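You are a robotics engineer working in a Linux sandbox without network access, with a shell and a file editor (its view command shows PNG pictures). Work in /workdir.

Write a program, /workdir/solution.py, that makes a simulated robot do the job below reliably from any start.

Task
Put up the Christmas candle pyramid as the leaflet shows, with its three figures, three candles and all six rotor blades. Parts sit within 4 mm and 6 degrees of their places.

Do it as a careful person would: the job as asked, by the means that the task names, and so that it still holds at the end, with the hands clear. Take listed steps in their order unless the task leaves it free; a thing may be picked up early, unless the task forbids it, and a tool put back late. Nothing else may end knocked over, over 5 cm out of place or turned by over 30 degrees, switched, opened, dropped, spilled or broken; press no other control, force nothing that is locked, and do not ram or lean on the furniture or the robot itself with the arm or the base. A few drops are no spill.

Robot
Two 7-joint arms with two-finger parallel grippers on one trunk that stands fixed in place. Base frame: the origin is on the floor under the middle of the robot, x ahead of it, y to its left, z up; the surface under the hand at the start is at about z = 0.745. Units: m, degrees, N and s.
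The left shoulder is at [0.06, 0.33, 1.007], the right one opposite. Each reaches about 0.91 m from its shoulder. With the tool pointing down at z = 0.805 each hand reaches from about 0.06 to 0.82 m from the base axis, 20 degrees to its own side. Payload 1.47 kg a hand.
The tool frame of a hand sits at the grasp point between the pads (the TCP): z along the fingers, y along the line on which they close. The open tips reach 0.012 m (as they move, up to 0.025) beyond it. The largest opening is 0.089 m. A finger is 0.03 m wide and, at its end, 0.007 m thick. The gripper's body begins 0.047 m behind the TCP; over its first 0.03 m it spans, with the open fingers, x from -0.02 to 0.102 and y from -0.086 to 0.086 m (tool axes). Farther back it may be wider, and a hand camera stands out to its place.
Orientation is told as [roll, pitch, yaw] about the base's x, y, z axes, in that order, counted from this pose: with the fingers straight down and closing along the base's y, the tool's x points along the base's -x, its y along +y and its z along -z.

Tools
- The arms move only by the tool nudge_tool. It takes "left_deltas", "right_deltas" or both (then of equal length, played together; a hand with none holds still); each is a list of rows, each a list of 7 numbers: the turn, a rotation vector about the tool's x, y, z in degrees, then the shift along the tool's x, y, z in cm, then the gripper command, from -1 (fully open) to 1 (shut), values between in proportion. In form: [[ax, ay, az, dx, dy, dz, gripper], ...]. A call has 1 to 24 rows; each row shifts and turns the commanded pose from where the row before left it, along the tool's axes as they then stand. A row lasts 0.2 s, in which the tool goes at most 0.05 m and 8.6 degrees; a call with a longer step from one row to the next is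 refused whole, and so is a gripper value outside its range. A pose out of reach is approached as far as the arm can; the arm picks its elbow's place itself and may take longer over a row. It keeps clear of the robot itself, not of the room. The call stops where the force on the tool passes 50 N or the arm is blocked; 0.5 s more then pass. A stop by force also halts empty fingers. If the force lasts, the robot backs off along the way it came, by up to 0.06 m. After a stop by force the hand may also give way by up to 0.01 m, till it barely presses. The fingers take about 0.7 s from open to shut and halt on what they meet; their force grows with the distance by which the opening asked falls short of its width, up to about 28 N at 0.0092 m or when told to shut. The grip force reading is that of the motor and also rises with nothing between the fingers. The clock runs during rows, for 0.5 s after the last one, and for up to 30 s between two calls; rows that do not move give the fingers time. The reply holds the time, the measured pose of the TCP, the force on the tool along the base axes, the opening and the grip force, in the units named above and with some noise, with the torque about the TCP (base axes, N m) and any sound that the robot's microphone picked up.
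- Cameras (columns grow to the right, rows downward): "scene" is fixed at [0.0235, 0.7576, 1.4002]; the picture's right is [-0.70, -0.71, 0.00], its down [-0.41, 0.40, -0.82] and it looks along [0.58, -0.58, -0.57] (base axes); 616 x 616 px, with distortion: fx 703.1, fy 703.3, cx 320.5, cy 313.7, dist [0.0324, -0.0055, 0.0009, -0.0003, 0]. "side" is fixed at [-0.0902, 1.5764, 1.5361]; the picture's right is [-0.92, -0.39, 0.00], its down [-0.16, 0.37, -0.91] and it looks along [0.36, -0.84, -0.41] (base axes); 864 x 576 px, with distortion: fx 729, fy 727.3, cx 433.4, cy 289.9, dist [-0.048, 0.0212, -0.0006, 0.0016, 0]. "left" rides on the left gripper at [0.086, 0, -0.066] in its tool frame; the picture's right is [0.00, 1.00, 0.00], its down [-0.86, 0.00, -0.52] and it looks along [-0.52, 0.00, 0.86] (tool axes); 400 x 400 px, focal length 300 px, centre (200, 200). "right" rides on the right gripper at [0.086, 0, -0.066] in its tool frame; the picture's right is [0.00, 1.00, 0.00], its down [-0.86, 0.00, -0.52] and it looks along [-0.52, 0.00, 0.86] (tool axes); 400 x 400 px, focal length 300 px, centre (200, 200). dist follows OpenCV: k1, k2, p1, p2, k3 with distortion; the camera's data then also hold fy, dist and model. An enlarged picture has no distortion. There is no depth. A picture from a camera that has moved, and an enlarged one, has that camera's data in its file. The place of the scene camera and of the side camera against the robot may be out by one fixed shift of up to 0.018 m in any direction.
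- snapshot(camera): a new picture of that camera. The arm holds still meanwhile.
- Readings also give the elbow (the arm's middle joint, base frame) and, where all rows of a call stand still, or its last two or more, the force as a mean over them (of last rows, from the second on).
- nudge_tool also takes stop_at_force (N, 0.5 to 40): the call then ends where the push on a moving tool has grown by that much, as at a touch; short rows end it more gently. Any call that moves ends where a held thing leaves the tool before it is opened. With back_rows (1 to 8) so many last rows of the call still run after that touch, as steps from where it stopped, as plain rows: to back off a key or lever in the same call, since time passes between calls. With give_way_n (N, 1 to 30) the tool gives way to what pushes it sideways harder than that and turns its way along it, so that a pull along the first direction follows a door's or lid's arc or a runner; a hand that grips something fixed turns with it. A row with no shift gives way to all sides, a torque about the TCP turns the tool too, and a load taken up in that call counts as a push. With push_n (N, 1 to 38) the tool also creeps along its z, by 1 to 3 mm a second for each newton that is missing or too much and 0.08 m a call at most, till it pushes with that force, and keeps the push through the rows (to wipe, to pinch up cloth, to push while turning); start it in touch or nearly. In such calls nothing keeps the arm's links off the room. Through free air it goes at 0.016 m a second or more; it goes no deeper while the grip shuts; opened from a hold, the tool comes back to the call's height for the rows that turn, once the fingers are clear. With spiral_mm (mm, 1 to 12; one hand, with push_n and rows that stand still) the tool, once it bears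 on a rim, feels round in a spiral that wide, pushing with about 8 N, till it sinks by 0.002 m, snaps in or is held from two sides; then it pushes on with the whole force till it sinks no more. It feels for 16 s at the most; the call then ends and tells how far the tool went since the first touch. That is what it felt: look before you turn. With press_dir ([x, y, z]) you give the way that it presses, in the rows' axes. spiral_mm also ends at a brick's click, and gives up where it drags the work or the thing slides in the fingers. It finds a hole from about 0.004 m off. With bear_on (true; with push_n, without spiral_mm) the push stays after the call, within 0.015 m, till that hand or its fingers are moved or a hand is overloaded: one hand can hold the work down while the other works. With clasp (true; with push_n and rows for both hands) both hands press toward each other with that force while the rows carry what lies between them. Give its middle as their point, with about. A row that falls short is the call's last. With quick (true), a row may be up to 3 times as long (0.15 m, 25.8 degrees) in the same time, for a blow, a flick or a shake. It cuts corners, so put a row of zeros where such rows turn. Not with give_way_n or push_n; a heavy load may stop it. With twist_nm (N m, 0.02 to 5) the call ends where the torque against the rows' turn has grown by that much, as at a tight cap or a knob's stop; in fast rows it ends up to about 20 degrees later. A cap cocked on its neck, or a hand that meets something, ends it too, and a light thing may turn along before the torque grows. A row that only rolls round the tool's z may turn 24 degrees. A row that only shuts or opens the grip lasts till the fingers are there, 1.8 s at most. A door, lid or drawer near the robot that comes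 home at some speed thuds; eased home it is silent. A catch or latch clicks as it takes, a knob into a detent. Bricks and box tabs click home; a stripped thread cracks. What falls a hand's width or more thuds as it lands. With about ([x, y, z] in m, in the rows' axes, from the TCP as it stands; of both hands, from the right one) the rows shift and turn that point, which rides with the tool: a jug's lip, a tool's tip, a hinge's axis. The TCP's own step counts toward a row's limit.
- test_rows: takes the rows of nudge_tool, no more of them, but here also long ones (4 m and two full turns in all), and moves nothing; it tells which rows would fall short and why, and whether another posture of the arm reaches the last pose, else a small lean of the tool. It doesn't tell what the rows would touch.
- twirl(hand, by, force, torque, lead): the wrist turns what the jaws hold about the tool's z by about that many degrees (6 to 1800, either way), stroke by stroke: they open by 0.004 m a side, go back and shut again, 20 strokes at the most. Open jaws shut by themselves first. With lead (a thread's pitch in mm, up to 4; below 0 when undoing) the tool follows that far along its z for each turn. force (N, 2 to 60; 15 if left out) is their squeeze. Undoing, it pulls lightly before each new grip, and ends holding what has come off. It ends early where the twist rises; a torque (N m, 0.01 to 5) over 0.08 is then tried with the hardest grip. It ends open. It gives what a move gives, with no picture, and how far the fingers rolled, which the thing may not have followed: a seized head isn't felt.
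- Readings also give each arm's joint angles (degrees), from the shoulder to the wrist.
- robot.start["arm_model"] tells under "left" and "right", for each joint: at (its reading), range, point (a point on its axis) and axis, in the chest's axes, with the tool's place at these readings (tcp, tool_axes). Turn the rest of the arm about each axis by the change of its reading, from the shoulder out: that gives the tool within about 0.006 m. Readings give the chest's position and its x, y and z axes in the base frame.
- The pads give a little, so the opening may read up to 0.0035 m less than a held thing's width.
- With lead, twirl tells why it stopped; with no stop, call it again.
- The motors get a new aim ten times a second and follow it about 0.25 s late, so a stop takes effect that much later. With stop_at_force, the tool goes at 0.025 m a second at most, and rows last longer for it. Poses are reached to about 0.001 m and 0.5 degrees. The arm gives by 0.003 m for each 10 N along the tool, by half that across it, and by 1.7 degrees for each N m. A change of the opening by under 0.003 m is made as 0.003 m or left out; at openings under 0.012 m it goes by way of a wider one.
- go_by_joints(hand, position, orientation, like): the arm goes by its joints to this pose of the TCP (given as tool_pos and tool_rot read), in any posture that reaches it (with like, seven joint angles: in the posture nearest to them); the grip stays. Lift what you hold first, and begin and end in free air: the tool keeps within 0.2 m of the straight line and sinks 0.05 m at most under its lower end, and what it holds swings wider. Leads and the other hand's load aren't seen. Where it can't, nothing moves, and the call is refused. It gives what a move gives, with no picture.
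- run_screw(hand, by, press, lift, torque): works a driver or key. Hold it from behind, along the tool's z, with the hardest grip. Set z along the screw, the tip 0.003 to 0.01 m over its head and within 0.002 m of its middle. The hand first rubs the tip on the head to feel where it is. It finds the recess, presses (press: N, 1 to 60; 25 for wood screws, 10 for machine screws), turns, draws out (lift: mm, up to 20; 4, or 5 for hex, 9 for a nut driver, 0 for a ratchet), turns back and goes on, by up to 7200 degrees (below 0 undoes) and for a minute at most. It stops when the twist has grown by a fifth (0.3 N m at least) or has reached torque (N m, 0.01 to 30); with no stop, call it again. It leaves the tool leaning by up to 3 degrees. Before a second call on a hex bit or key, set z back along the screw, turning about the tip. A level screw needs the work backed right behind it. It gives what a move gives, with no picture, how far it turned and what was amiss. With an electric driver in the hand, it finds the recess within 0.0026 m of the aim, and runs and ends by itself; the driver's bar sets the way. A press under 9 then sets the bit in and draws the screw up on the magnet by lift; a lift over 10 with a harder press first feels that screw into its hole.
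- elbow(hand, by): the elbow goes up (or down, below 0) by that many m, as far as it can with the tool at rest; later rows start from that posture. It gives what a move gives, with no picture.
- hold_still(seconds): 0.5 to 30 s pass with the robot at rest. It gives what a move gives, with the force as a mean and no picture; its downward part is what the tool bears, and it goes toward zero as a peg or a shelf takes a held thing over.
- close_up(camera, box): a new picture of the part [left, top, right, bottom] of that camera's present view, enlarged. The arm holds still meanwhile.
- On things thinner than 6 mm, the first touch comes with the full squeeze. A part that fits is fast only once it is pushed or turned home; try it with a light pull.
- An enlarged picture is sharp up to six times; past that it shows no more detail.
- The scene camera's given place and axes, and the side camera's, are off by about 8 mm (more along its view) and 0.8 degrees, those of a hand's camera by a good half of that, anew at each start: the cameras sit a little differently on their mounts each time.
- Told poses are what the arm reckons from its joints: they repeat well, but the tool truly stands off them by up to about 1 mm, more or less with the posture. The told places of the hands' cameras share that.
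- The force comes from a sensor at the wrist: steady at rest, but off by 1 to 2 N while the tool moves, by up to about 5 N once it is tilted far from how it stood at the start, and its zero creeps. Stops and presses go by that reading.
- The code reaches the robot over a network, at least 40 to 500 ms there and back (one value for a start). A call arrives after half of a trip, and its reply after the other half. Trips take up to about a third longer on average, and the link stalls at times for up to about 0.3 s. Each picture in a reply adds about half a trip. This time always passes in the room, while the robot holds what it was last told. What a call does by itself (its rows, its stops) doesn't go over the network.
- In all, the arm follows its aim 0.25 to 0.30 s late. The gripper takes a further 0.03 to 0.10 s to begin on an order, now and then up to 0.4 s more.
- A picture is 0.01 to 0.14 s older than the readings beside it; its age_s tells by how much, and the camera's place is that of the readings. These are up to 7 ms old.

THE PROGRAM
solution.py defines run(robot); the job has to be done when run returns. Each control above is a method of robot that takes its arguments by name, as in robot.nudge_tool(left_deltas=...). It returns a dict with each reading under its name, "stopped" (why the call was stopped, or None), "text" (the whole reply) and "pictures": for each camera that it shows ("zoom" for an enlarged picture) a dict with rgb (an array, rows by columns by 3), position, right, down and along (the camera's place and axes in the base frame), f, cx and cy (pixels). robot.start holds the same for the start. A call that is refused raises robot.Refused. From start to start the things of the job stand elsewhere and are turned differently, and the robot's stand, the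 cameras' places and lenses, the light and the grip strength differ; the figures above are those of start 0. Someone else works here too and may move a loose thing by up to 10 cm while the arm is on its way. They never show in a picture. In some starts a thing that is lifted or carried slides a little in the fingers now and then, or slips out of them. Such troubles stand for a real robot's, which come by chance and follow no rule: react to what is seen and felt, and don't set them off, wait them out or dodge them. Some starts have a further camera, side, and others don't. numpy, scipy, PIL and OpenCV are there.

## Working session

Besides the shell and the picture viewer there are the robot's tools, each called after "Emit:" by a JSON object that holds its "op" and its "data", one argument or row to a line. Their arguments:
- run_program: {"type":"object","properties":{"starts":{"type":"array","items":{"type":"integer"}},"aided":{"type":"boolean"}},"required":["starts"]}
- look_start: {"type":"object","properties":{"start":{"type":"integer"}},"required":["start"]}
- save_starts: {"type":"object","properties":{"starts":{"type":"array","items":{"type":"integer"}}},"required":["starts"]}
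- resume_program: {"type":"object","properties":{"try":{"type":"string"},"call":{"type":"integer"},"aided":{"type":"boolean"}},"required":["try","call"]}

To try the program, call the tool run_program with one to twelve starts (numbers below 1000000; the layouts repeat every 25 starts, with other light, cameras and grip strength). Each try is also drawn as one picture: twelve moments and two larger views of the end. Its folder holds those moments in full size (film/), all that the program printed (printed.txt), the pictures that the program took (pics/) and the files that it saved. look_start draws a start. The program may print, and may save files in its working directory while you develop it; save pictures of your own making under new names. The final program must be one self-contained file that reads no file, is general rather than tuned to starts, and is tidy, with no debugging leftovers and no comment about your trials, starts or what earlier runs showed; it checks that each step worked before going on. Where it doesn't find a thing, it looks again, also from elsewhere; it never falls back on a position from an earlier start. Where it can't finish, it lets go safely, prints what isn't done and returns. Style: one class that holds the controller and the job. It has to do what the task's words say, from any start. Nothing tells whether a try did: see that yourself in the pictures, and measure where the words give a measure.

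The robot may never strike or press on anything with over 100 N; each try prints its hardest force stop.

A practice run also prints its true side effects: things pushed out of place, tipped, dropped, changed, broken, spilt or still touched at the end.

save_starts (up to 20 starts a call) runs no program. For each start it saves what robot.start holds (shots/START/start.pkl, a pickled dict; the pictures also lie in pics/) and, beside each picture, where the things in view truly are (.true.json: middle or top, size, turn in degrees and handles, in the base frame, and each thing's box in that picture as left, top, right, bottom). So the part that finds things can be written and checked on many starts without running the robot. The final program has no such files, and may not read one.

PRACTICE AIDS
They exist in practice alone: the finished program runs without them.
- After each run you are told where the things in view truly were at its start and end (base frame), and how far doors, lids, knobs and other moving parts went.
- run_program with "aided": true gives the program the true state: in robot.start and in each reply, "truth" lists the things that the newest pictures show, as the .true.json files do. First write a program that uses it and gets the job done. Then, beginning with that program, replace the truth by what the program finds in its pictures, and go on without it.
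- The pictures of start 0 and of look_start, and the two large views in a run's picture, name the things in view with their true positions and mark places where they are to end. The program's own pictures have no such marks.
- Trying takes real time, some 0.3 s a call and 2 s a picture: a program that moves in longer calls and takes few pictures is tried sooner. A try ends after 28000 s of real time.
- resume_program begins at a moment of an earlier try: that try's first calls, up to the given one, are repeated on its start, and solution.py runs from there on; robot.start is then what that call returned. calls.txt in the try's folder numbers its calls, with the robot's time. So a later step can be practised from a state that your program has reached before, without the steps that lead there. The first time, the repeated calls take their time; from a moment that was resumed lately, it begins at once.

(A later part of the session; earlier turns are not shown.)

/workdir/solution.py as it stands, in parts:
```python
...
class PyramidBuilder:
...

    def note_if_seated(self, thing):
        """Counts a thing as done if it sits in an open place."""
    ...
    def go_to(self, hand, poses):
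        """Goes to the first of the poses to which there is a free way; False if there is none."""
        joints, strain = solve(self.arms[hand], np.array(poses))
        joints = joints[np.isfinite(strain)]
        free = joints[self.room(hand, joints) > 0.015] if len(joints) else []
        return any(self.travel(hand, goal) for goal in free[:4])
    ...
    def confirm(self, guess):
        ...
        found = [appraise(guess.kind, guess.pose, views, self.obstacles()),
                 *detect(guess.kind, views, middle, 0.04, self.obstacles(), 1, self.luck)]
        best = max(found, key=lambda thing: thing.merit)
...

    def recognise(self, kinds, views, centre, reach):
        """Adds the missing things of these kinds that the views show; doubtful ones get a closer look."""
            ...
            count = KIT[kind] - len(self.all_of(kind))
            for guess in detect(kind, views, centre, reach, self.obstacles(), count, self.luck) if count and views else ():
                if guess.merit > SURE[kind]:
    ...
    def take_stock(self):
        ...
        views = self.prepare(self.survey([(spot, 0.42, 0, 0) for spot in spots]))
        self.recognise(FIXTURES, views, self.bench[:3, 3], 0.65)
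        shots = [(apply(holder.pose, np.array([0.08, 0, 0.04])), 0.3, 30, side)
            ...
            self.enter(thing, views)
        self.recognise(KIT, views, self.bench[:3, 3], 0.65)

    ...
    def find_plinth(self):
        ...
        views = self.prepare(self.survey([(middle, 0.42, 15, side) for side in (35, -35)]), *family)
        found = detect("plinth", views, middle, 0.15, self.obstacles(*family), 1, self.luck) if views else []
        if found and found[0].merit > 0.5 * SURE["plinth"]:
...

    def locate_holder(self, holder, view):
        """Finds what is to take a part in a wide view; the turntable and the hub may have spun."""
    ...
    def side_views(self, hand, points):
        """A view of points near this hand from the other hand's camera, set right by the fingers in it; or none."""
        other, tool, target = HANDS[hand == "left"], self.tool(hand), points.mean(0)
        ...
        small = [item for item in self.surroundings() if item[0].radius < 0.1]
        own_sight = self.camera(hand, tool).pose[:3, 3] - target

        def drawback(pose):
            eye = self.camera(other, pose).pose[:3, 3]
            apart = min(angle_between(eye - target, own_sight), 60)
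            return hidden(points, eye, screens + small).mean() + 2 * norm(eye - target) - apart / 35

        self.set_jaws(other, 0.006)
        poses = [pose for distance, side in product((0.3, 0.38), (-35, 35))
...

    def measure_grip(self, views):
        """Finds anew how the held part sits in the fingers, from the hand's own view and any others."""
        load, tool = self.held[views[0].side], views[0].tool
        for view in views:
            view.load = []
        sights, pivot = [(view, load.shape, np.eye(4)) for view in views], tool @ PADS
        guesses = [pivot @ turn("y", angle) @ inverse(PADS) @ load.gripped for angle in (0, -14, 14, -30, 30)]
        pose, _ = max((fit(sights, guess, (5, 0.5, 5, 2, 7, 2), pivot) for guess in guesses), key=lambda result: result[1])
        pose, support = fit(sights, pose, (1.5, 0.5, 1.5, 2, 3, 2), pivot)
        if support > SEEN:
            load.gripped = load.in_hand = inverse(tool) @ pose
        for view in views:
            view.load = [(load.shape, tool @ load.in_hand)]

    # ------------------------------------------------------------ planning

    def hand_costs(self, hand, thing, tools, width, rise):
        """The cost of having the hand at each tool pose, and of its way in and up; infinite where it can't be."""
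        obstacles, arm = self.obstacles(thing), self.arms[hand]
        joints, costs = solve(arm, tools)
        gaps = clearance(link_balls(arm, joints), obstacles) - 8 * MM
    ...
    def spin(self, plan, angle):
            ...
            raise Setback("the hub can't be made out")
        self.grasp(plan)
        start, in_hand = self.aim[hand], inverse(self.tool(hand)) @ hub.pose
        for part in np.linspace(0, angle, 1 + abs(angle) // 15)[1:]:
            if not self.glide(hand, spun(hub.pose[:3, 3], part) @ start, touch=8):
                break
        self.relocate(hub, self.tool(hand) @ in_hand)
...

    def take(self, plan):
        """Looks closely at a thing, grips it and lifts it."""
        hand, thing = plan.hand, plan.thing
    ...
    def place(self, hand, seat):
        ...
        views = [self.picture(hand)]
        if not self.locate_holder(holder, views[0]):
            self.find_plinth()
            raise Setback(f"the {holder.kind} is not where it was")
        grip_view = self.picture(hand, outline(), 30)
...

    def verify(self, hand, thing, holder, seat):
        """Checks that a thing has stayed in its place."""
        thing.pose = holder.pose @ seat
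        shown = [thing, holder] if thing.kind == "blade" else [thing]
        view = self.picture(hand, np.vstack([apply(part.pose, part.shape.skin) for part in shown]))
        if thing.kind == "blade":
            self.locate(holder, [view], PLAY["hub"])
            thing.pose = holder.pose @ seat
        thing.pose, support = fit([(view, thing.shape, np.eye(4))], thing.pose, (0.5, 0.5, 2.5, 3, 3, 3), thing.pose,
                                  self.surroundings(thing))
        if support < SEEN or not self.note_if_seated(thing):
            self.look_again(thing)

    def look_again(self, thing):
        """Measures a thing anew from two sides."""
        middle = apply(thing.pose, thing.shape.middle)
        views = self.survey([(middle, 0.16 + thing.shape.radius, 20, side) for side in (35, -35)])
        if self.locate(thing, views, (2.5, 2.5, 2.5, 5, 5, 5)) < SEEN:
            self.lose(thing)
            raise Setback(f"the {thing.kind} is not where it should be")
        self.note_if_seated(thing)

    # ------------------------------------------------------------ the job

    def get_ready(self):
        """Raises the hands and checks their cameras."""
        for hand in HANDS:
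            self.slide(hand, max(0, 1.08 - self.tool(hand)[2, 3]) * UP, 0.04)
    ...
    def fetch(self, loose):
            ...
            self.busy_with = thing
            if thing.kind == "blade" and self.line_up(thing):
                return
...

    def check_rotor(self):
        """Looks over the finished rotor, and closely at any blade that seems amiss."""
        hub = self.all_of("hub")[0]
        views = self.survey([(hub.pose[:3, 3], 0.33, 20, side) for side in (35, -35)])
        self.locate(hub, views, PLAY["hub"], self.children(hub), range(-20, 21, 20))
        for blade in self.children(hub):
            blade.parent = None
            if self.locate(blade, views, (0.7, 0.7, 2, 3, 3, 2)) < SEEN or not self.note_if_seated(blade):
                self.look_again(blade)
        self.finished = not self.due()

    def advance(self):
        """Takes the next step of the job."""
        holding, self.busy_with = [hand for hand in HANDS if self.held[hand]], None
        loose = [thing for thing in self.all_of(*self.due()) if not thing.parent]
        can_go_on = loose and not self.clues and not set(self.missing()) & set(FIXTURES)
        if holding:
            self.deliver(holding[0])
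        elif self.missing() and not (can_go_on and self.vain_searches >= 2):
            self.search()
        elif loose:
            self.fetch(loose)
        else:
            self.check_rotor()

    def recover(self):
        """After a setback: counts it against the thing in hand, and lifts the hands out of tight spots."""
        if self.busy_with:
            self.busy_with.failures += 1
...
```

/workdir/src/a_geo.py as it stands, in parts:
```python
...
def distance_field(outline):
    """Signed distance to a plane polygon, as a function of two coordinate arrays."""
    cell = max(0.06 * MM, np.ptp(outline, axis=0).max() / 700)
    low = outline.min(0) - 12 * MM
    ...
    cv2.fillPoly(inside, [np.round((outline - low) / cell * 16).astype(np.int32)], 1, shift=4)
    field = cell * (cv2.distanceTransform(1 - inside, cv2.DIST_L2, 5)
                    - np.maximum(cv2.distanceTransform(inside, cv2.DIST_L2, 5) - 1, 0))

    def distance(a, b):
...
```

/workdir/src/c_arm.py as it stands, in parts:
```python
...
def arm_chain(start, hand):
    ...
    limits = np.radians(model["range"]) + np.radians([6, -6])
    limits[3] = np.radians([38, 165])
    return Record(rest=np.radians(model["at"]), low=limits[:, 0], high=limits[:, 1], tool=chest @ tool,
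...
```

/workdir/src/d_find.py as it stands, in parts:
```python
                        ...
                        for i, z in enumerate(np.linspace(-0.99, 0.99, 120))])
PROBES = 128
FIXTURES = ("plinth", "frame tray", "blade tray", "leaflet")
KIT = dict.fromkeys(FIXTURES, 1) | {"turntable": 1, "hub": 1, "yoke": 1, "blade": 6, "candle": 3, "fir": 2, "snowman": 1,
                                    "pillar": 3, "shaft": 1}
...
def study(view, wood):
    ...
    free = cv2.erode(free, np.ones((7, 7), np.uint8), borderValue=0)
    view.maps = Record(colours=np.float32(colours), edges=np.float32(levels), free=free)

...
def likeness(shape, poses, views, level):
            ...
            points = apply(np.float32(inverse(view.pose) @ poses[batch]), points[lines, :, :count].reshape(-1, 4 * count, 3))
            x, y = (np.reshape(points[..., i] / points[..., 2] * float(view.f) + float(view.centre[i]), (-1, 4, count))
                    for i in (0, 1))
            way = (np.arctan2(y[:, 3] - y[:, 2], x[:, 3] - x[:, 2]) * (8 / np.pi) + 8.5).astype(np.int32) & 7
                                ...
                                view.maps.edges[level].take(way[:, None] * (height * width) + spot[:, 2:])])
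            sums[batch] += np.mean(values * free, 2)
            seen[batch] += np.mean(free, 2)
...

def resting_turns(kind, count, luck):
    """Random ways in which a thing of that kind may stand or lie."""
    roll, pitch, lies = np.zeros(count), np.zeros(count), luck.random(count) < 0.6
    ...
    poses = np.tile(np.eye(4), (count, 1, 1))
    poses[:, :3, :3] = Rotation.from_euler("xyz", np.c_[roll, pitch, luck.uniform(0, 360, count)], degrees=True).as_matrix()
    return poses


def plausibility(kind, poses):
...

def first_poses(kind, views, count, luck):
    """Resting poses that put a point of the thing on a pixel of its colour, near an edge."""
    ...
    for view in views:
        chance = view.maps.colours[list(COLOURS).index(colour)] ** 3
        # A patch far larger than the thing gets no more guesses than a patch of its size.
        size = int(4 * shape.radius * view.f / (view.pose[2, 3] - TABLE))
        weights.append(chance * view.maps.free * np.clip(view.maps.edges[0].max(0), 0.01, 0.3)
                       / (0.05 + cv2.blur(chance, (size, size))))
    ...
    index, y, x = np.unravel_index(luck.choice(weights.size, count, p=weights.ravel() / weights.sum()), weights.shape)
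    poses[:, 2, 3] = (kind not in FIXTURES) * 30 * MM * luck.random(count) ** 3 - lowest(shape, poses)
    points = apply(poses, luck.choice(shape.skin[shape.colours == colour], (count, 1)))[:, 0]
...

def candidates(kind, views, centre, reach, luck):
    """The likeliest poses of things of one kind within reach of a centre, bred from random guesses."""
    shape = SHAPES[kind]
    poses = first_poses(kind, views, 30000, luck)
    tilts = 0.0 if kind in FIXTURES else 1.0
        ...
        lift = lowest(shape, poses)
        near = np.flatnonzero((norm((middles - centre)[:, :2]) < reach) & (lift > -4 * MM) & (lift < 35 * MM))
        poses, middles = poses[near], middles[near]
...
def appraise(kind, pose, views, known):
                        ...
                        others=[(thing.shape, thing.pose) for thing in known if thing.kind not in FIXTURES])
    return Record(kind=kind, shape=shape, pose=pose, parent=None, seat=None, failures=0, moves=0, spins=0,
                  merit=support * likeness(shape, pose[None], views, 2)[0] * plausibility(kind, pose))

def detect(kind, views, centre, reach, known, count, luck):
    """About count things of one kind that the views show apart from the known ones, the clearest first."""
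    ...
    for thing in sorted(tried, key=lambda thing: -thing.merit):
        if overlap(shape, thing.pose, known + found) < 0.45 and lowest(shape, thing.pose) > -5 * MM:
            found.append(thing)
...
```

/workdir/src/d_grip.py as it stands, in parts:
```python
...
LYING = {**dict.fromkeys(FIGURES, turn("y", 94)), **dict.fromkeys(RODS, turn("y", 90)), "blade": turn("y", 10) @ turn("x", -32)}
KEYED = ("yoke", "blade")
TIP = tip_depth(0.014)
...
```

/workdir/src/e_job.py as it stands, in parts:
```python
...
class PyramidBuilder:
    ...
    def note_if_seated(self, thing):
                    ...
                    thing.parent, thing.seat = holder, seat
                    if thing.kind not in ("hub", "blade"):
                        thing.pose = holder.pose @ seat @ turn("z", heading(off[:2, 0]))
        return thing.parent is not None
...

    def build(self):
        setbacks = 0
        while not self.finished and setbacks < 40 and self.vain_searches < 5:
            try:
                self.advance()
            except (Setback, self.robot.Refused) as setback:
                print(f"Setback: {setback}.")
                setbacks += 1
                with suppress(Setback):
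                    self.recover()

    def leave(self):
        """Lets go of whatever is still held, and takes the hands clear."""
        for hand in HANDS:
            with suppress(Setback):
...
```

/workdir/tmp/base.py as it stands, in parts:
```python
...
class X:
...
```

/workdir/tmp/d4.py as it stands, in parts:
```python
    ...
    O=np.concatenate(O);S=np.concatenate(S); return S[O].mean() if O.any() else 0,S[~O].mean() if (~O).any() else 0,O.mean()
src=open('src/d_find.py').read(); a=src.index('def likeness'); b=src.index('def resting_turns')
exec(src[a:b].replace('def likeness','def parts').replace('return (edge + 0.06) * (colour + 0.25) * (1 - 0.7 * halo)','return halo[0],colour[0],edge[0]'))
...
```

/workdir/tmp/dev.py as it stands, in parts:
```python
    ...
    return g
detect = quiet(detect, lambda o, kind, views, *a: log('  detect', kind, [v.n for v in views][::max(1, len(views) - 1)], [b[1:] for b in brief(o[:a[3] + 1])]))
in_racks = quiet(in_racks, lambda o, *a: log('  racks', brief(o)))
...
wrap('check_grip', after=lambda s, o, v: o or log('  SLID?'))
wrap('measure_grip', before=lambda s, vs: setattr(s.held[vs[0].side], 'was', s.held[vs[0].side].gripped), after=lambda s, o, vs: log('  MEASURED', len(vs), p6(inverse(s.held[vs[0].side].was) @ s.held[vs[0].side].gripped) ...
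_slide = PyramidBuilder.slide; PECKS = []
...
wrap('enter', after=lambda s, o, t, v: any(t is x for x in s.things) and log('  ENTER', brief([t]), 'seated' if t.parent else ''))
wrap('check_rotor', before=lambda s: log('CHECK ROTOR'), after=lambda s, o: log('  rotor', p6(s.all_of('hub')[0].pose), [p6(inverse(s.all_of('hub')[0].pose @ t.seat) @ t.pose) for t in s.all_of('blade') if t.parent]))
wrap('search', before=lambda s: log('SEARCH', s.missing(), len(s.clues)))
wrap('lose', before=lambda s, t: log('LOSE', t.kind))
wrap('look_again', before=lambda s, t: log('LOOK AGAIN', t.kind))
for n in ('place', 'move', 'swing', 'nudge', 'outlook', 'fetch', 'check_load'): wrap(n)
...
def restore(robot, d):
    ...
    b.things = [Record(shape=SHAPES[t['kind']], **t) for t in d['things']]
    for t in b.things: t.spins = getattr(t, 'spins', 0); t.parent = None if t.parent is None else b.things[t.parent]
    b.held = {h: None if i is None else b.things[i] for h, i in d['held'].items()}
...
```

```bash
cd /workdir && W=160 tmp/tv.sh 017_start25 150 172 'fit#\|detect\|appraise'; sed -n 158,170p runs/017_start25/calls.txt | tr '\n' ';'; echo; W=160 tmp/tv.sh 022_start73 352 366 'fit#\|detect\|appraise'; sed -n 360,366p runs/022_start73/calls.txt | tr '\n' ';'; echo;  W=160 tmp/tv.sh 017_start27 160 420 'fit#\|detect\|appraise\|touch\|stop nudge' | head -40; OMP_NUM_THREADS=1 python3 tmp/ih.py 017_start27 017_start45 017_start46 | cut -c1-200
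```

```text
163 lifted gap 0.0232 F [ 0.3 0.6 -1.5]
169 stop nudge_tool stopped in row 5 (left hand): the held thing left the tool; the comman [[0.3, 0.1, -0.8]]
169 LOSE fir
169 SETBACK in check_load : the fir slipped out of the fingers
169 SEARCH ['fir'] 1
158 296.7 s close_up;159 298.0 s nudge_tool;160 300.0 s nudge_tool;161 301.8 s nudge_tool;162 303.0 s nudge_tool;163 305.9 s nudge_tool;164 308.2 s go_by_joints;165 310.9 s go_by_joints;166 312.9 s go_by_joints;167 314.9 s go_by_joints;168 315.1 s snapshot;169 318.3 s nudge_tool;170 320.4 s nudge_tool;
352 racks [('snowman', 0.09, 308, -467, 752, 1)]
352 ENTER [('snowman', 0.09, 308, -467, 752, 1)] 
352 TAKE turntable 702.0 -277.0 751.8 -0.6 0.3 137.0 right cost 0.8 w22 az3 lean16 
365 stop nudge_tool stopped in row 10 (right hand): the held thing left the tool; the comm [[0.2, -0.5, 0.0]]
365 LOSE turntable
365 SETBACK in check_load : the turntable slipped out of the fingers
365 SEARCH ['turntable'] 1
360 651.9 s close_up;361 653.3 s nudge_tool;362 655.3 s nudge_tool;363 657.2 s nudge_tool;364 658.8 s nudge_tool;365 661.7 s nudge_tool;366 663.0 s nudge_tool;
170 lifted gap 0.02 F [ 0. -0.2 0.4]
182 insert az16 lean59 seat 661.4 71.1 764.3 -0.0 -0.4 -14.6 from 0.4 0.3 11.9 0.3 0.1 0.2 F [ 0.6 -0.2 -0.2]
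222 inserted False 1.1 -0.6 22.6 0.0 -0.0 0.2 F [ 0.9 -0.1 -0.1]
222 SETBACK in place : the snowman did not go in
229 insert az20 lean61 seat 660.6 69.1 765.2 -0.1 -0.4 -11.4 from 0.4 -0.4 11.4 0.2 0.1 0.1 F [ 1.1 -0.1 -0.1]
301 inserted False -1.3 -0.3 22.8 0.0 -0.1 -0.1 F [1. 0.1 0.5]
301 SETBACK in place : the snowman did not go in
308 insert az22 lean63 seat 660.3 68.5 764.9 0.0 -0.3 -9.4 from 2.4 1.4 11.6 0.0 0.0 0.2 F [ 1. -0.1 0.8]
417 inserted False 0.1 2.6 23.8 -0.0 0.0 0.1 F [ 0.9 -0.2 0. ]
417 SETBACK in place : the snowman did not go in
417 PUTDOWN snowman
419 stop go_by_joints stopped (right hand): the held thing left the tool; the commanded pose [[0.1, 0.4, 0.1]]
419 LOSE snowman
419 SETBACK in check_load : the snowman slipped out of the fingers
419 SEARCH ['snowman'] 1

27 p27 turnt: [-0.4  0.3 -1.2] t25/25 [-0.1 -0.4 -0.9] t0/0 [-0.2 -0.  -1.1] t0/0
27 p33 fir: [ 0.9  0.3 -1.5] t25/25 [-0.2 -0.4 -1.2] t0/0 [ 0.4 -0.2 -1. ] t1/1
27 p39 snowm: [-1.5 -0.7 -0.4] t1/0 [-0.3 -0.2  1.1] t1/0 [-0.4 -1.1  1.2] t1/0 [-1.2  0.1  1. ] t3/0 [-1.6 -0.3  1.4] t1/1 [-1.6 -0.6  0.8] t1/1 [-2.7 -0.8  3.3] t4/1 [-2.6  0.1  2.3] t1/0 [-2.6 -0.3

45 p25 turnt: [0.4 0.8 0.6] t0/0 [-0.5 -0.7  0.2] t3/0 [-0.7 -1.6  1.2] t3/0
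45 p31 fir: [-0.3  0.8  2. ] t25/25 [ 0.7 -0.5 -0.5] t0/0 [ 1.1 -0.8 -0.1] t0/0
45 p39 fir: [-2.  -0.3  3.9] t25/25 [ 0.5 -0.3  0.4] t0/0 [ 0.  -0.5  0.6] t0/0
45 p45 snowm: [ 1.1 -0.2 -0.2] t24/25 [-1.1  0.1  1.1] t3/0 [-0.2 -0.2  0.4] t3/0
45 p53 candl: [-0.5 -0.2 -0.1] t24/25 [0.7 0.5 0.8] t0/0 [ 0.4  1.6 -0. ] t0/0
45 p59 candl: [ 1.3 -0.3  0. ] t24/25 [ 0.5 -0.3 -1.6] t0/0 [ 0.3 -0.2 -1. ] t0/0
45 p65 candl: [-0.3 -0.5  0.9] t25/25 [ 2.6  0.2 -2.7] t1/0 [ 2.9  0.2 -3.4] t1/0 [ 4.   0.  -3.4] t23/25 [ 3.7  0.9 -3.2] t1/0 [ 3.7  0.3 -3.1] t1/0
45 p74 pilla: [-1.4 -0.3 -0.8] t25/25 [-0.9 -0.7 -0. ] t0/0 [-0.  -0.3 -0.2] t0/0
45 p80 pilla: [-0.4  0.4 -0.8] t25/25 [-0.4 -0.9 -1.1] t0/0 [ 0.1 -1.1 -1. ] t0/0
45 p86 pilla: [-0.2 -0.  -1.2] t25/25 [-0.1  0.  -0.6] t0/0 [-0.6 -0.7 -0.8] t0/0
45 p92 shaft: [-1.  -1.   0.1] t25/25 [-0.2  0.2  1. ] t1/0 [-0.5  0.2  0.6] t1/0
45 p104 yoke: [ -0.2 -27.8  -0.4] t0/0 [  0.1 -28.7   0.4] t1/0 [  0.1 -28.7   1.3] t0/0
45 p110 hub: [-0.7 -0.3 -0.3] t1/0 [-0.1 -1.6  0.2] t2/0 [-0.  -1.2 -0.2] t2/0
45 p116 blade: - - -
45 p126 blade: [0.6 0.1 4.1] t2/4 [-1.1 -0.1  1.9] t6/6 [-0.7 -0.1  1.7] t7/7
45 p132 blade: - - -

46 p25 turnt: [ 1.4 -0.2  0.7] t0/0 [-1.  -0.7 -1. ] t1/0 [-0.8 -0.6 -0.3] t1/0
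46 p31 fir: [-3.2  0.2  1.1] t26/25 [-3.6  0.4  0.8] t1/0 [-2.7 -0.2  1.1] t1/0
46 p41 fir: [-2.4  0.8  0.9] t26/25 [-1.3  1.1 -0.3] t1/0 [-0.7  1.9  0.4] t1/0
46 p49 snowm: [ 0.8  1.1 -1. ] t24/25 [-0.7  1.1 -1.5] t2/0 [-0.4  1.3 -1.6] t2/0
46 p57 candl: [-0.8  1.  -0.3] t24/25 [0.3 1.3 0.4] t1/1 [-0.1  2.6 -0.5] t1/0
46 p63 candl: [-0.7  0.  -0.5] t25/25 [-2.3  0.4 -0.7] t0/0 [-0.4 -0.2 -0.7] t0/0
46 p69 candl: [ 1.6 -0.6 -0.7] t26/25 [ 2.3  1.5 -1.3] t1/0 [ 1.1  0.7 -1.6] t1/0 [-2.5  0.8  0.8] t21/25 [2.8 2.1 0.3] t0/0 [ 1.1  1.6 -0. ] t0/0
46 p78 pilla: [-2.4  0.6 -1.9] t27/25 [-0.9  0.9 -1.3] t1/0 [-1.3  0.5 -0.8] t1/0
46 p84 pilla: [-0.8  0.5 -1.9] t25/25 [-0.5  0.4 -2.2] t1/0 [-0.7  0.1 -2.6] t1/0
46 p90 pilla: [-0.8  0.7 -1.5] t25/25 [ 0.   0.1 -1.3] t0/0 [-0.6  0.4 -0.6] t0/0
46 p96 shaft: [-0.6  0.7 -1.3] t25/25 [ 0.6  0.4 -1.3] t1/1 [ 0.4  0.8 -1. ] t1/0
46 p102 yoke: [ -0.6 -27.3  -0.4] t25/25 [  0.3 -26.3  -0.1] t0/0 [  0.4 -27.   -0.6] t0/0
46 p108 hub: [1.4 0.2 0.2] t1/0 [0.7 0.9 0.1] t1/0 [ 0.8  1.  -0.6] t1/0
46 p114 blade: - - -
46 p120 blade: [-0.1 -0.6  1.6] t28/28 [ 0.8 -0.2 -0.2] t4/5 [-0.1 -0.2 -0.4] t4/5
```

```bash
cd /workdir && cp -r src tmp/src_022 && cat tmp/ed.py && cat > tmp/e23.py <<'E'
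exec(open('tmp/ed.py').read())
A,C,F,G='src/a_geo.py','src/c_arm.py','src/d_find.py','src/d_grip.py'
# memory
sub(A,'''    cell = max(0.06 * MM, np.ptp(outline, axis=0).max() / 700)''','''    cell = max(0.06 * MM, float(np.ptp(outline, axis=0).max()) / 700)''')
sub(F,'''np.float32(colours), edges=np.float32(levels)''','''np.float16(colours), edges=np.float16(levels)''')
sub(F,'''        chance = view.maps.colours[list(COLOURS).index(colour)] ** 3''','''        chance = np.float32(view.maps.colours[list(COLOURS).index(colour)]) ** 3''')
sub(F,'''np.clip(view.maps.edges[0].max(0), 0.01, 0.3)''','''np.clip(np.float32(view.maps.edges[0]).max(0), 0.01, 0.3)''')
sub(F,'''            sums[batch] += np.mean(values * free, 2)''','''            sums[batch] += np.mean(np.float32(values) * free, 2)''')
sub(F,'''            x, y = (np.reshape(points[..., i] / points[..., 2] * float(view.f) + float(view.centre[i]), (-1, 4, count))
                    for i in (0, 1))''','''            scale = float(view.f) / np.maximum(points[..., 2], MM)
            x, y = (np.reshape(points[..., i] * scale + float(view.centre[i]), (-1, 4, count)) for i in (0, 1))''')
# search region
sub(F,'''        near = np.flatnonzero((norm((middles - centre)[:, :2]) < reach) & (lift > -4 * MM) & (lift < 35 * MM))''',
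'''        near = np.flatnonzero((norm((middles - centre)[:, :2]) < reach) & (middles[:, :2] @ unit(centre[:2]) > NEAR_EDGE)
                              & (lift > -4 * MM) & (lift < 35 * MM))''')
sub(F,'''PROBES = 128
''','''PROBES = 128
NEAR_EDGE = 0.35
''')
sub(C,'''    limits[3] = np.radians([38, 165])''','''    limits[1, 0], limits[3] = np.radians(-60), np.radians([38, 165])''')
E
python3 tmp/e23.py && OMP_NUM_THREADS=1 python3 - <<'E'
import resource,time
def mem(t): print(t, resource.getrusage(resource.RUSAGE_SELF).ru_maxrss//1024,'MB', round(time.process_time(),1))
exec(open('tmp/o.py').read()); mem('src')
import pickle
d=pickle.load(open('runs/022_start50/log.pkl','rb'))
views=[make_view(cv2.imdecode(p['jpg'],1),p['pose'],p['f'],p['centre'],p['tool'],p['gap']) for p in d['pics'][8:23]]
T=d['truth']; del d
mem('views')
w=table_tint(views)
for v in views: study(v,w)
mem('study')
luck=np.random.default_rng(0)
for k in ('plinth','fir','blade'):
    r=detect(k,views,np.array([.65,.13,.745]),.65,[],1,luck); mem(k); print([(round(t.merit,2),p6(t.pose)[:3]) for t in r[:2]])
s=pickle.load(open('shots/0/start.pkl','rb')); print(s['arm_model']['left']['range'],s['arm_model']['right']['range'])
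E
```

```text
import re
def sub(path, old, new):
    s=open(path).read(); assert s.count(old)==1,(old[:80],s.count(old)); open(path,'w').write(s.replace(old,new))
def method(name, new, path='/workdir/src/e_job.py'):
    """replace a method (new may hold several); empty removes it"""
    s=open(path).read(); m=re.search(r'^    def '+name+r'\(.*?(?=^    def |^    # -----|^\n\ndef |\Z)',s,re.S|re.M); assert m,name
    open(path,'w').write(s[:m.start()]+(new.strip('\n')+'\n'+('' if s[m.end():].startswith('\n\ndef ') else '\n') if new else '')+s[m.end():])
J='/workdir/src/e_job.py'
src 233 MB 2.2
views 279 MB 2.3
study 451 MB 6.5
plinth 493 MB 11.6
[(np.float64(0.23), array([702.7 , 131.95, 744.69]))]
fir 493 MB 14.4
[(np.float64(0.14), array([ 472.04, -199.96,  768.6 ])), (np.float64(0.11), array([ 437.42, -132.11,  759.  ]))]
blade 493 MB 18.5
[(np.float64(0.26), array([699.13, -72.02, 760.82])), (np.float64(0.26), array([ 711.28, -201.16,  763.38]))]
[[-175.0, 175.0], [-116.0, 118.0], [-175.0, 175.0], [-3.0, 181.0], [-175.0, 175.0], [-95.0, 178.0], [-175.0, 175.0]] [[-175.0, 175.0], [-116.0, 118.0], [-175.0, 175.0], [-3.0, 181.0], [-175.0, 175.0], [-95.0, 178.0], [-175.0, 175.0]]
```

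```bash
cd /workdir && cat > tmp/e24.py <<'E'
exec(open('tmp/ed.py').read())
A,C,F,G='src/a_geo.py','src/c_arm.py','src/d_find.py','src/d_grip.py'
sub(A,'''    field = cell * (cv2.distanceTransform(1 - inside, cv2.DIST_L2, 5)
                    - np.maximum(cv2.distanceTransform(inside, cv2.DIST_L2, 5) - 1, 0))
''','''    field = np.float16(cell * (cv2.distanceTransform(1 - inside, cv2.DIST_L2, 5)
                               - np.maximum(cv2.distanceTransform(inside, cv2.DIST_L2, 5) - 1, 0)))
''')
# ---- regions with a ceiling
sub(F,'''def resting_turns(kind, count, luck):
    """Random ways in which a thing of that kind may stand or lie."""''','''def region(centre, reach, ceiling=0.035, fallen=False):
    """Where to search: how far from a centre, how high above the table, and whether things may lie any way."""
    return Record(centre=centre, reach=reach, ceiling=ceiling, fallen=fallen)


def resting_turns(kind, count, fallen, luck):
    """Random ways in which a thing of that kind may stand or lie."""''')
sub(F,'''    poses[:, :3, :3] = Rotation.from_euler("xyz", np.c_[roll, pitch, luck.uniform(0, 360, count)], degrees=True).as_matrix()
''','''    poses[:, :3, :3] = Rotation.from_euler("xyz", np.c_[roll, pitch, luck.uniform(0, 360, count)], degrees=True).as_matrix()
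    if fallen and kind not in FIXTURES:
        poses[::2, :3, :3] = Rotation.from_quat(luck.normal(size=(len(poses[::2]), 4))).as_matrix()
''')
sub(F,'''def first_poses(kind, views, count, luck):''','''def first_poses(kind, views, count, where, luck):''')
sub(F,'''resting_turns(kind, count, luck)
    colour''','''resting_turns(kind, count, where.fallen, luck)
    colour''')
sub(F,'''    poses[:, 2, 3] = (kind not in FIXTURES) * 30 * MM * luck.random(count) ** 3 - lowest(shape, poses)''',
'''    heights = where.ceiling * luck.random(count) ** (1.5 if where.fallen else 3)
    poses[:, 2, 3] = (kind not in FIXTURES) * heights - lowest(shape, poses)''')
sub(F,'''def candidates(kind, views, centre, reach, luck):
    """The likeliest poses of things of one kind within reach of a centre, bred from random guesses."""
    shape = SHAPES[kind]
    poses = first_poses(kind, views, 30000, luck)''','''def candidates(kind, views, where, luck):
    """The likeliest poses of things of one kind in a region, bred from random guesses."""
    shape = SHAPES[kind]
    poses = first_poses(kind, views, 120000 if where.fallen else 30000, where, luck)''')
sub(F,'''        near = np.flatnonzero((norm((middles - centre)[:, :2]) < reach) & (middles[:, :2] @ unit(centre[:2]) > NEAR_EDGE)
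                              & (lift > -4 * MM) & (lift < 35 * MM))''','''        near = np.flatnonzero((norm((middles - where.centre)[:, :2]) < where.reach) & (lift > -4 * MM)
                              & (lift < where.ceiling) & (middles[:, :2] @ unit(where.centre[:2]) > NEAR_EDGE))''')
sub(F,'''def detect(kind, views, centre, reach, known, count, luck):''','''def detect(kind, views, where, known, count, luck):''')
sub(F,'''candidates(kind, views, centre, reach, luck):
        if len''','''candidates(kind, views, where, luck):
        if len''')
sub(F,'''        if overlap(shape, thing.pose, known + found) < 0.45 and lowest(shape, thing.pose) > -5 * MM:''',
'''        borne = clearance(dots(apply(thing.pose, shape.skin)), known) < 12 * MM or lowest(shape, thing.pose) < 0.035
        if borne and overlap(shape, thing.pose, known + found) < 0.45 and lowest(shape, thing.pose) > -5 * MM:''')
sub(F,'''parent=None, seat=None, failures=0, moves=0, spins=0,''','''parent=None, seat=None, failures=0, moves=0, spins=0, presses=0,''')

sub(J,'''                 *detect(guess.kind, views, middle, 0.04, self.obstacles(), 1, self.luck)]''',
'''                 *detect(guess.kind, views, region(middle, 0.04, lowest(guess.shape, guess.pose) + 0.03),
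                         self.obstacles(), 1, self.luck)]''')
sub(J,'''    def recognise(self, kinds, views, centre, reach):''','''    def recognise(self, kinds, views, where):''')
sub(J,'''detect(kind, views, centre, reach, self.obstacles(), count, self.luck) if''','''detect(kind, views, where, self.obstacles(), count, self.luck) if''')
sub(J,'''self.recognise(FIXTURES, views, self.bench[:3, 3], 0.65)''','''self.recognise(FIXTURES, views, region(self.bench[:3, 3], 0.65))''')
sub(J,'''self.recognise(KIT, views, self.bench[:3, 3], 0.65)''','''self.recognise(KIT, views, region(self.bench[:3, 3], 0.65))''')
sub(J,'''detect("plinth", views, middle, 0.15, self.obstacles(*family), 1, self.luck)''','''detect("plinth", views, region(middle, 0.15), self.obstacles(*family), 1, self.luck)''')
method('search','''
    def search_round(self, spot):
        """Looks for what is missing round a spot: on the table first, then on whatever stands there."""
        spot = np.r_[spot[:2], TABLE + 0.01]
        views = self.prepare(self.survey([(spot, 0.38, 15, side) for side in (45, 0, -45)]))
        for thing in in_racks(self.missing(), views, self.obstacles()):
            self.enter(thing, views)
        self.recognise(KIT, views, region(spot, 0.25))
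        tops = [apply(thing.pose, thing.shape.skin)[:, 2].max() - TABLE for thing in self.all_of(*SEATS)
                if norm((thing.pose[:3, 3] - spot)[:2]) < 0.2]
        self.recognise(KIT, views, region(spot, 0.2, max(tops + [0.035]), fallen=True))

    def search(self):
        """Looks for what is missing: round the last clue if there is one, else everywhere."""
        if self.clues:
            self.search_round(self.clues.pop())
        else:
            self.take_stock()
            for plinth in self.all_of("plinth") if self.missing() and self.vain_searches else ():
                self.search_round(plinth.pose[:3, 3] + self.luck.uniform(-0.05, 0.05, 3))
            self.vain_searches += bool(self.missing())
        if not self.missing():
            self.clues, self.vain_searches = [], 0
''')
sub(J,'''        joints, strain = solve(self.arms[hand], np.array(poses))
        joints = joints[np.isfinite(strain)]
''','''        joints, strain = solve(self.arms[hand], np.array(poses))
        joints = joints[np.argsort(np.arange(len(poses)) + 20 * np.maximum(strain - 2, 0))[:np.isfinite(strain).sum()]]
''')
sub(J,'''"""Goes to the first of the poses to which there is a free way; False if there is none."""''','''"""Goes to the first of the poses that is free and not awkward; False if none can be reached."""''')

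# ---- seats
method('note_if_seated','''
    def seat_under(self, thing):
        """The open place that a thing stands in, all the way or not, and the thing's pose from there; or None."""
        holders = self.all_of(SEATS[thing.kind].holder) if thing.kind in SEATS else []
        if holders and (holders[0].parent or holders[0].kind == "plinth"):
            slack = 2.5 if thing.kind in ("hub", "blade") else 1
            for seat in self.free_seats(thing.kind)[1]:
                off = inverse(holders[0].pose @ seat) @ thing.pose
                askew = np.degrees(norm(twist(off, spins(thing.kind))).min()) if thing.kind in KEYED else tilt(off)
                if norm(off[:2, 3]) < 3 * MM * slack and askew < 6 * slack and abs(off[2, 3]) < SEATS[thing.kind].depth:
                    return Record(holder=holders[0], seat=seat, off=off)
        return None

    def note_if_seated(self, thing):
        """Counts a thing as done if it is home in an open place, or was pressed there as far as it goes."""
        place = self.seat_under(thing)
        if place and place.off[2, 3] < (3.2 + 2 * thing.presses) * MM:
            thing.parent, thing.seat = place.holder, place.seat
            if thing.kind != "hub":
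                thing.pose = place.holder.pose @ place.seat @ turn("z", heading(place.off[:2, 0]))
        return thing.parent is not None
''')
method('locate','''
    def locate(self, thing, views, spread, members=(), guesses=None):
        """Fits a thing, with these of its parts, to the views; tells the share of its edges that they confirm."""
        sights = [(view, member.shape, inverse(thing.pose) @ member.pose) for member in (thing, *members) for view in views]
        others = self.surroundings(*(self.family(thing) if guesses else [thing]))
        pose, support = max((fit(sights, guess, spread, others=others) for guess in guesses or [thing.pose]),
                            key=lambda result: result[1] - norm(twist(thing.pose, result[0])) / 50)
        # Pictures are least sure of depth: a thing that seems to hover or sink a little is set on what bears it.
        off = self.misfit(thing, pose)
        if 0.8 * MM < abs(off) < 3.2 * MM and not (thing.kind == "blade" and tilt(pose) < 15):
            level = fit(sights, shift(0, 0, np.sign(off) * 0.5 * MM - off) @ pose, (2, 2, 0.02, *spread[3:]), others=others)
            pose, support = level if level[1] > 0.8 * support else (pose, support)
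        if support > SEEN:
            self.relocate(thing, pose)
        return support

    def rotor_at_rest(self, hub):
        """How the hub should sit: with its shaft, it leans toward the side that has more blades."""
        weight = sum((child.seat[:3, 0] for child in self.children(hub)), np.zeros(3))
        weight /= max(norm(weight), 1)
        foot = self.all_of("plinth")[0].pose[:3, 3] + (hub.seat + hub.parent.seat + hub.parent.parent.seat)[:3, 3]
        return shift(*foot) @ turn("z", heading(hub.pose[:3, 0])) @ screw(np.r_[3 * MM * weight, 0.1 * np.cross(UP, weight)])
''')
method('locate_holder','''
    def locate_holder(self, holder, views):
        """Finds what takes the parts in wide views; the turntable and the hub may have spun, and the hub tipped."""
        members = [child for child in self.children(holder) if child.kind in (*FIGURES, "blade")]
        poses = [holder.pose] + ([self.rotor_at_rest(holder)] if holder.kind == "hub" else [])
        for reach in (60, 180) if holder.kind in ("turntable", "hub") else (0,):
            guesses = [spun(self.all_of("plinth")[0].pose[:3, 3], angle) @ pose
                       for pose, angle in product(poses, range(-reach, reach + 1, 20))]
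            if self.locate(holder, views, PLAY[holder.kind], members, guesses) > SEEN:
                return True
        return False
''')
sub(J,'''        if not self.locate_holder(holder, views[0]):
            self.find_plinth()
''','''        if not self.locate_holder(holder, views):
            self.find_plinth()
            if load.tries and holder.parent:
                self.check_assembly()
''')
# ---- the second camera
sub(J,'''        own_sight = self.camera(hand, tool).pose[:3, 3] - target

        def drawback(pose):
            eye = self.camera(other, pose).pose[:3, 3]
            apart = min(angle_between(eye - target, own_sight), 60)
            return hidden(points, eye, screens + small).mean() + 2 * norm(eye - target) - apart / 35
''','''
        def drawback(pose):
            eye = self.camera(other, pose).pose[:3, 3]
            across = min(abs(unit(eye - target) @ tool[:3, 1]), 0.7)
            return hidden(points, eye, screens + small).mean() + 2 * norm(eye - target) - 2.5 * across
''')
sub(J,'''"""A view of points near this hand from the other hand's camera, set right by the fingers in it; or none."""''',
'''"""A view across this hand's fingers from the other hand's camera, set right by the fingers in it; or none."""''')
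method('measure_grip','''
    def measure_grip(self, views):
        """Finds anew how the held part sits in the fingers, from the hand's own view and any others that agree."""
        load, tool = self.held[views[0].side], views[0].tool
        for view in views:
            view.load = []
        sights, pivot = [(view, load.shape, np.eye(4)) for view in views], tool @ PADS
        guesses = [pivot @ turn("y", angle) @ inverse(PADS) @ load.gripped for angle in (0, -14, 14, -30, 30)]
        results = []
        for some, bonus in ((sights[:1], 0), (sights, 0.15))[:len(sights)]:
            pose, _ = max((fit(some, guess, (5, 0.5, 5, 2, 7, 2), pivot) for guess in guesses),
                          key=lambda result: result[1] - norm(twist(guesses[0], result[0])) / 4)
            pose, _ = fit(some, pose, (1.5, 0.5, 1.5, 2, 3, 2), pivot)
            results.append((pose, fit(sights[:1], pose, (0.5, 0.4, 0.5, 1, 1, 1), pivot)[1] + bonus))
        pose, support = max(results, key=lambda result: result[1])
        if support > SEEN:
            load.gripped = load.in_hand = inverse(tool) @ pose
        for view in views:
            view.load = [(load.shape, tool @ load.in_hand)]
''')
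sub(J,'''        self.grasp(plan)
        thing.gripped''','''        self.grasp(plan)
        if self.seat_under(thing) and (thing.presses < 2 or thing.kind == "blade"):
            self.press_home(plan)
            return
        thing.gripped''')
sub(J,'''    def take(self, plan):
        """Looks closely at a thing, grips it and lifts it."""''','''    def press_home(self, plan):
        """Pushes a gripped thing that is stuck part way down into its place."""
        hand, thing, place = plan.hand, plan.thing, self.seat_under(plan.thing)
        thing.presses += 1
        self.slide(hand, -(place.off[2, 3] + 4 * MM) * thing.pose[:3, 2], MM, touch=8)
        self.let_go(hand, plan.width)
        self.verify(hand, thing, place.holder, place.seat)

    def take(self, plan):
        """Looks closely at a thing, grips it and lifts it."""''')
method('verify','''
    def verify(self, hand, thing, holder, seat):
        """Checks that a thing has stayed in its place."""
        thing.pose = holder.pose @ seat
        shown = [thing, holder] if thing.kind == "blade" else [thing]
        view = self.picture(hand, np.vstack([apply(part.pose, part.shape.skin) for part in shown]))
        if thing.kind == "blade":
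            thing.parent, thing.seat = holder, seat
            if not (self.locate_holder(holder, [view]) and self.is_home(thing, [view])):
                self.check_rotor()
        elif not self.is_home(thing, [view]):
            self.look_again(thing)

    def is_home(self, thing, views):
        """Whether the views show a thing that was set in its place all the way in."""
        pose, support = fit([(view, thing.shape, np.eye(4)) for view in views], thing.pose, (0.7, 0.7, 2.5, 3, 3, 3),
                            thing.pose, self.surroundings(thing))
        before, thing.pose, thing.parent = (thing.pose, thing.parent), pose, None
        if support > SEEN and self.note_if_seated(thing):
            return True
        thing.pose, thing.parent = before
        return False
''')
method('look_again','''
    def look_again(self, thing):
        """Measures a thing anew from two sides."""
        middle = apply(thing.pose, thing.shape.middle)
        views = self.survey([(middle, 0.16 + thing.shape.radius, 20, side) for side in (35, -35)])
        if thing.parent and thing.parent.kind in ("turntable", "hub"):
            self.locate_holder(thing.parent, views)
        if self.locate(thing, views, (2.5, 2.5, 2.5, 5, 5, 5)) < SEEN:
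            self.lose(thing)
            raise Setback(f"the {thing.kind} is not where it should be")
        if not self.children(thing):
            thing.parent = None
            self.note_if_seated(thing)
''')
method('check_rotor','''
    def check_rotor(self):
        """Looks over the rotor, and closely at any blade that seems amiss."""
        hub = self.all_of("hub")[0]
        views = self.survey([(hub.pose[:3, 3], 0.33, 20, side) for side in (35, -35)])
        if not self.locate_holder(hub, views):
            self.look_again(hub)
        for blade in self.children(hub):
            if not self.is_home(blade, views):
                self.look_again(blade)

    def check_assembly(self):
        """Looks over all that has been put up, and closely at any part that should show but doesn't."""
        plinth = self.all_of("plinth")[0]
        views = self.survey([(plinth.pose[:3, 3] + 0.05 * UP, 0.36, 35, side) for side in (40, -40)])
        self.locate(plinth, views, PLAY["plinth"])
        for holder in self.all_of("turntable"):
            if holder.parent:
                self.locate_holder(holder, views)
        for part in self.family(plinth)[1:]:
            others = self.surroundings(part)
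            edges = sum(len(visible_edges(view, part.shape, part.pose, others, 200)[0]) for view in views)
            if part.kind == "hub":
                self.check_rotor()
            elif part.kind != "blade" and edges > 120 and fit([(view, part.shape, np.eye(4)) for view in views], part.pose,
                                                              (1.5, 1.5, 1.5, 2, 2, 2), others=others)[1] < 0.7 * SEEN:
                self.look_again(part)
''')
sub(J,'''        else:
            self.check_rotor()

    def recover''','''        else:
            self.check_assembly()
            self.finished = not self.due()

    def recover''')
sub(J,'''            if thing.kind == "blade" and self.line_up(thing):''','''            if thing.kind == "blade" and not self.seat_under(thing) and self.line_up(thing):''')
D='tmp/dev.py'
sub(D,"o[:a[3] + 1]","o[:a[2] + 1]")
sub(D,"t.spins = getattr(t, 'spins', 0);","t.spins = getattr(t, 'spins', 0); t.presses = getattr(t, 'presses', 0);")
sub(D,"wrap('search',","wrap('check_assembly', before=lambda s: log('CHECK ASSEMBLY'))\nwrap('press_home', before=lambda s, p: log('PRESS', p.thing.kind))\nwrap('search',")
sub('tmp/fake.py',"t.spins=getattr(t,'spins',0);","t.spins=getattr(t,'spins',0); t.presses=getattr(t,'presses',0);")
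E
python3 tmp/e24.py && python3 tmp/mk.py && ls runs/022_start50/ck*.pkl | tr '\n' ' '; python3 -m pyflakes solution.py 2>&1 | head
```

```text
runs/022_start50/ck1002.pkl runs/022_start50/ck1009.pkl runs/022_start50/ck1015.pkl runs/022_start50/ck102.pkl runs/022_start50/ck1021.pkl runs/022_start50/ck1032.pkl runs/022_start50/ck1047.pkl runs/022_start50/ck1064.pkl runs/022_start50/ck143.pkl runs/022_start50/ck158.pkl runs/022_start50/ck187.pkl runs/022_start50/ck201.pkl runs/022_start50/ck230.pkl runs/022_start50/ck246.pkl runs/022_start50/ck275.pkl runs/022_start50/ck289.pkl runs/022_start50/ck29.pkl runs/022_start50/ck324.pkl runs/022_start50/ck349.pkl runs/022_start50/ck362.pkl runs/022_start50/ck380.pkl runs/022_start50/ck393.pkl runs/022_start50/ck418.pkl runs/022_start50/ck431.pkl runs/022_start50/ck467.pkl runs/022_start50/ck479.pkl runs/022_start50/ck503.pkl runs/022_start50/ck515.pkl runs/022_start50/ck549.pkl runs/022_start50/ck562.pkl runs/022_start50/ck580.pkl runs/022_start50/ck593.pkl runs/022_start50/ck618.pkl runs/022_start50/ck631.pkl runs/022_start50/ck657.pkl runs/022_start50/ck672.pkl runs/022_start50/ck685.pkl runs/022_start50/ck692.pkl runs/022_start50/ck702.pkl runs/022_start50/ck721.pkl runs/022_start50/ck737.pkl runs/022_start50/ck756.pkl runs/022_start50/ck770.pkl runs/022_start50/ck789.pkl runs/022_start50/ck803.pkl runs/022_start50/ck818.pkl runs/022_start50/ck833.pkl runs/022_start50/ck857.pkl runs/022_start50/ck873.pkl runs/022_start50/ck886.pkl runs/022_start50/ck89.pkl runs/022_start50/ck937.pkl runs/022_start50/ck949.pkl runs/022_start50/ck963.pkl runs/022_start50/ck976.pkl runs/022_start50/ck989.pkl 
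python3.13: No module named pyflakes
```

```bash
cd /workdir && cat > tmp/e25.py <<'E'
exec(open('tmp/ed.py').read())
sub(J,'''            if thing.kind != "hub":
                thing.pose = place''','''            if thing.kind not in ("hub", "blade"):
                thing.pose = place''')
sub(J,'''            thing.parent, thing.seat = holder, seat
            if not (self.locate_holder''','''            thing.parent, thing.seat, thing.pose = holder, seat, thing.pose @ DROOP
            if not (self.locate_holder''')
sub('src/d_grip.py','''KEYED = (''','''DROOP = turn("y", 4)
KEYED = (''')
sub(J,'''        foot = self.all_of("plinth")[0].pose[:3, 3] + (hub.seat + hub.parent.seat + hub.parent.parent.seat)[:3, 3]
''','''        foot = (self.all_of("plinth")[0].pose @ hub.parent.parent.seat @ hub.parent.seat @ hub.seat)[:3, 3]
''')
method('build','''
    def build(self):
        setbacks = 0
        for _ in range(250):
            if self.finished or setbacks >= 40 or self.vain_searches >= 5:
                break
            try:
                self.advance()
            except (Setback, self.robot.Refused) as setback:
                print(f"Setback: {setback}.")
                setbacks += 1
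                with suppress(Setback):
                    self.recover()
''')
E
python3 tmp/e25.py && cat > tmp/t1.py <<'E'
exec(open('tmp/fake.py').read()); exec(open('tmp/show.py').read().split("if __name__")[0].split('\n',1)[1])
L=load('022_start50')
r,b=restore('runs/022_start50/ck886.pkl',50)
h=[h for h in HANDS if b.held[h]][0]; blade=b.held[h]; hub=b.all_of('hub')[0]
b.relocate(hub,L['fits'][430]['pose']); seat=b.free_seats('blade')[1][0]; b.held[h]=None
b.picture=lambda *a:vw(L,179)
b.check_rotor=lambda:print('check rotor')
t=time.time(); b.verify(h,blade,hub,seat); print(time.time()-t,p6(hub.pose),blade.parent is hub,p6(inverse(hub.pose@seat)@blade.pose))
v=vw(L,179); ims=[draw(v,[(t.shape,t.pose) for t in b.family(hub)],1.3)]
# the false slide
r,b=restore('runs/022_start50/ck289.pkl',50)
h=[h for h in HANDS if b.held[h]][0]; c=b.held[h]; was=c.gripped
v1,v2=vw(L,58),vw(L,59); v2.pose=L['fits'][111]['poses'][59]; v2.hand+=hand_bodies(v1.tool,v1.gap)
b.measure_grip([v1,v2]); print(p6(inverse(was)@c.gripped))
cv2.imwrite('tmp/a.png',mont(ims,1))
E
OMP_NUM_THREADS=1 python3 tmp/t1.py
```

```text
4.159979581832886 [702.93 132.05 889.6   -0.47  -0.19 -15.8 ] True [ 0.02 -0.25  0.84 -1.42  4.48  0.27]
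[ 0.14  1.28 -1.27 -0.3   0.    0.78]
```

```bash
cd /workdir && python3 tmp/mk.py tmp/m1.py
```

```text
(no output)
```

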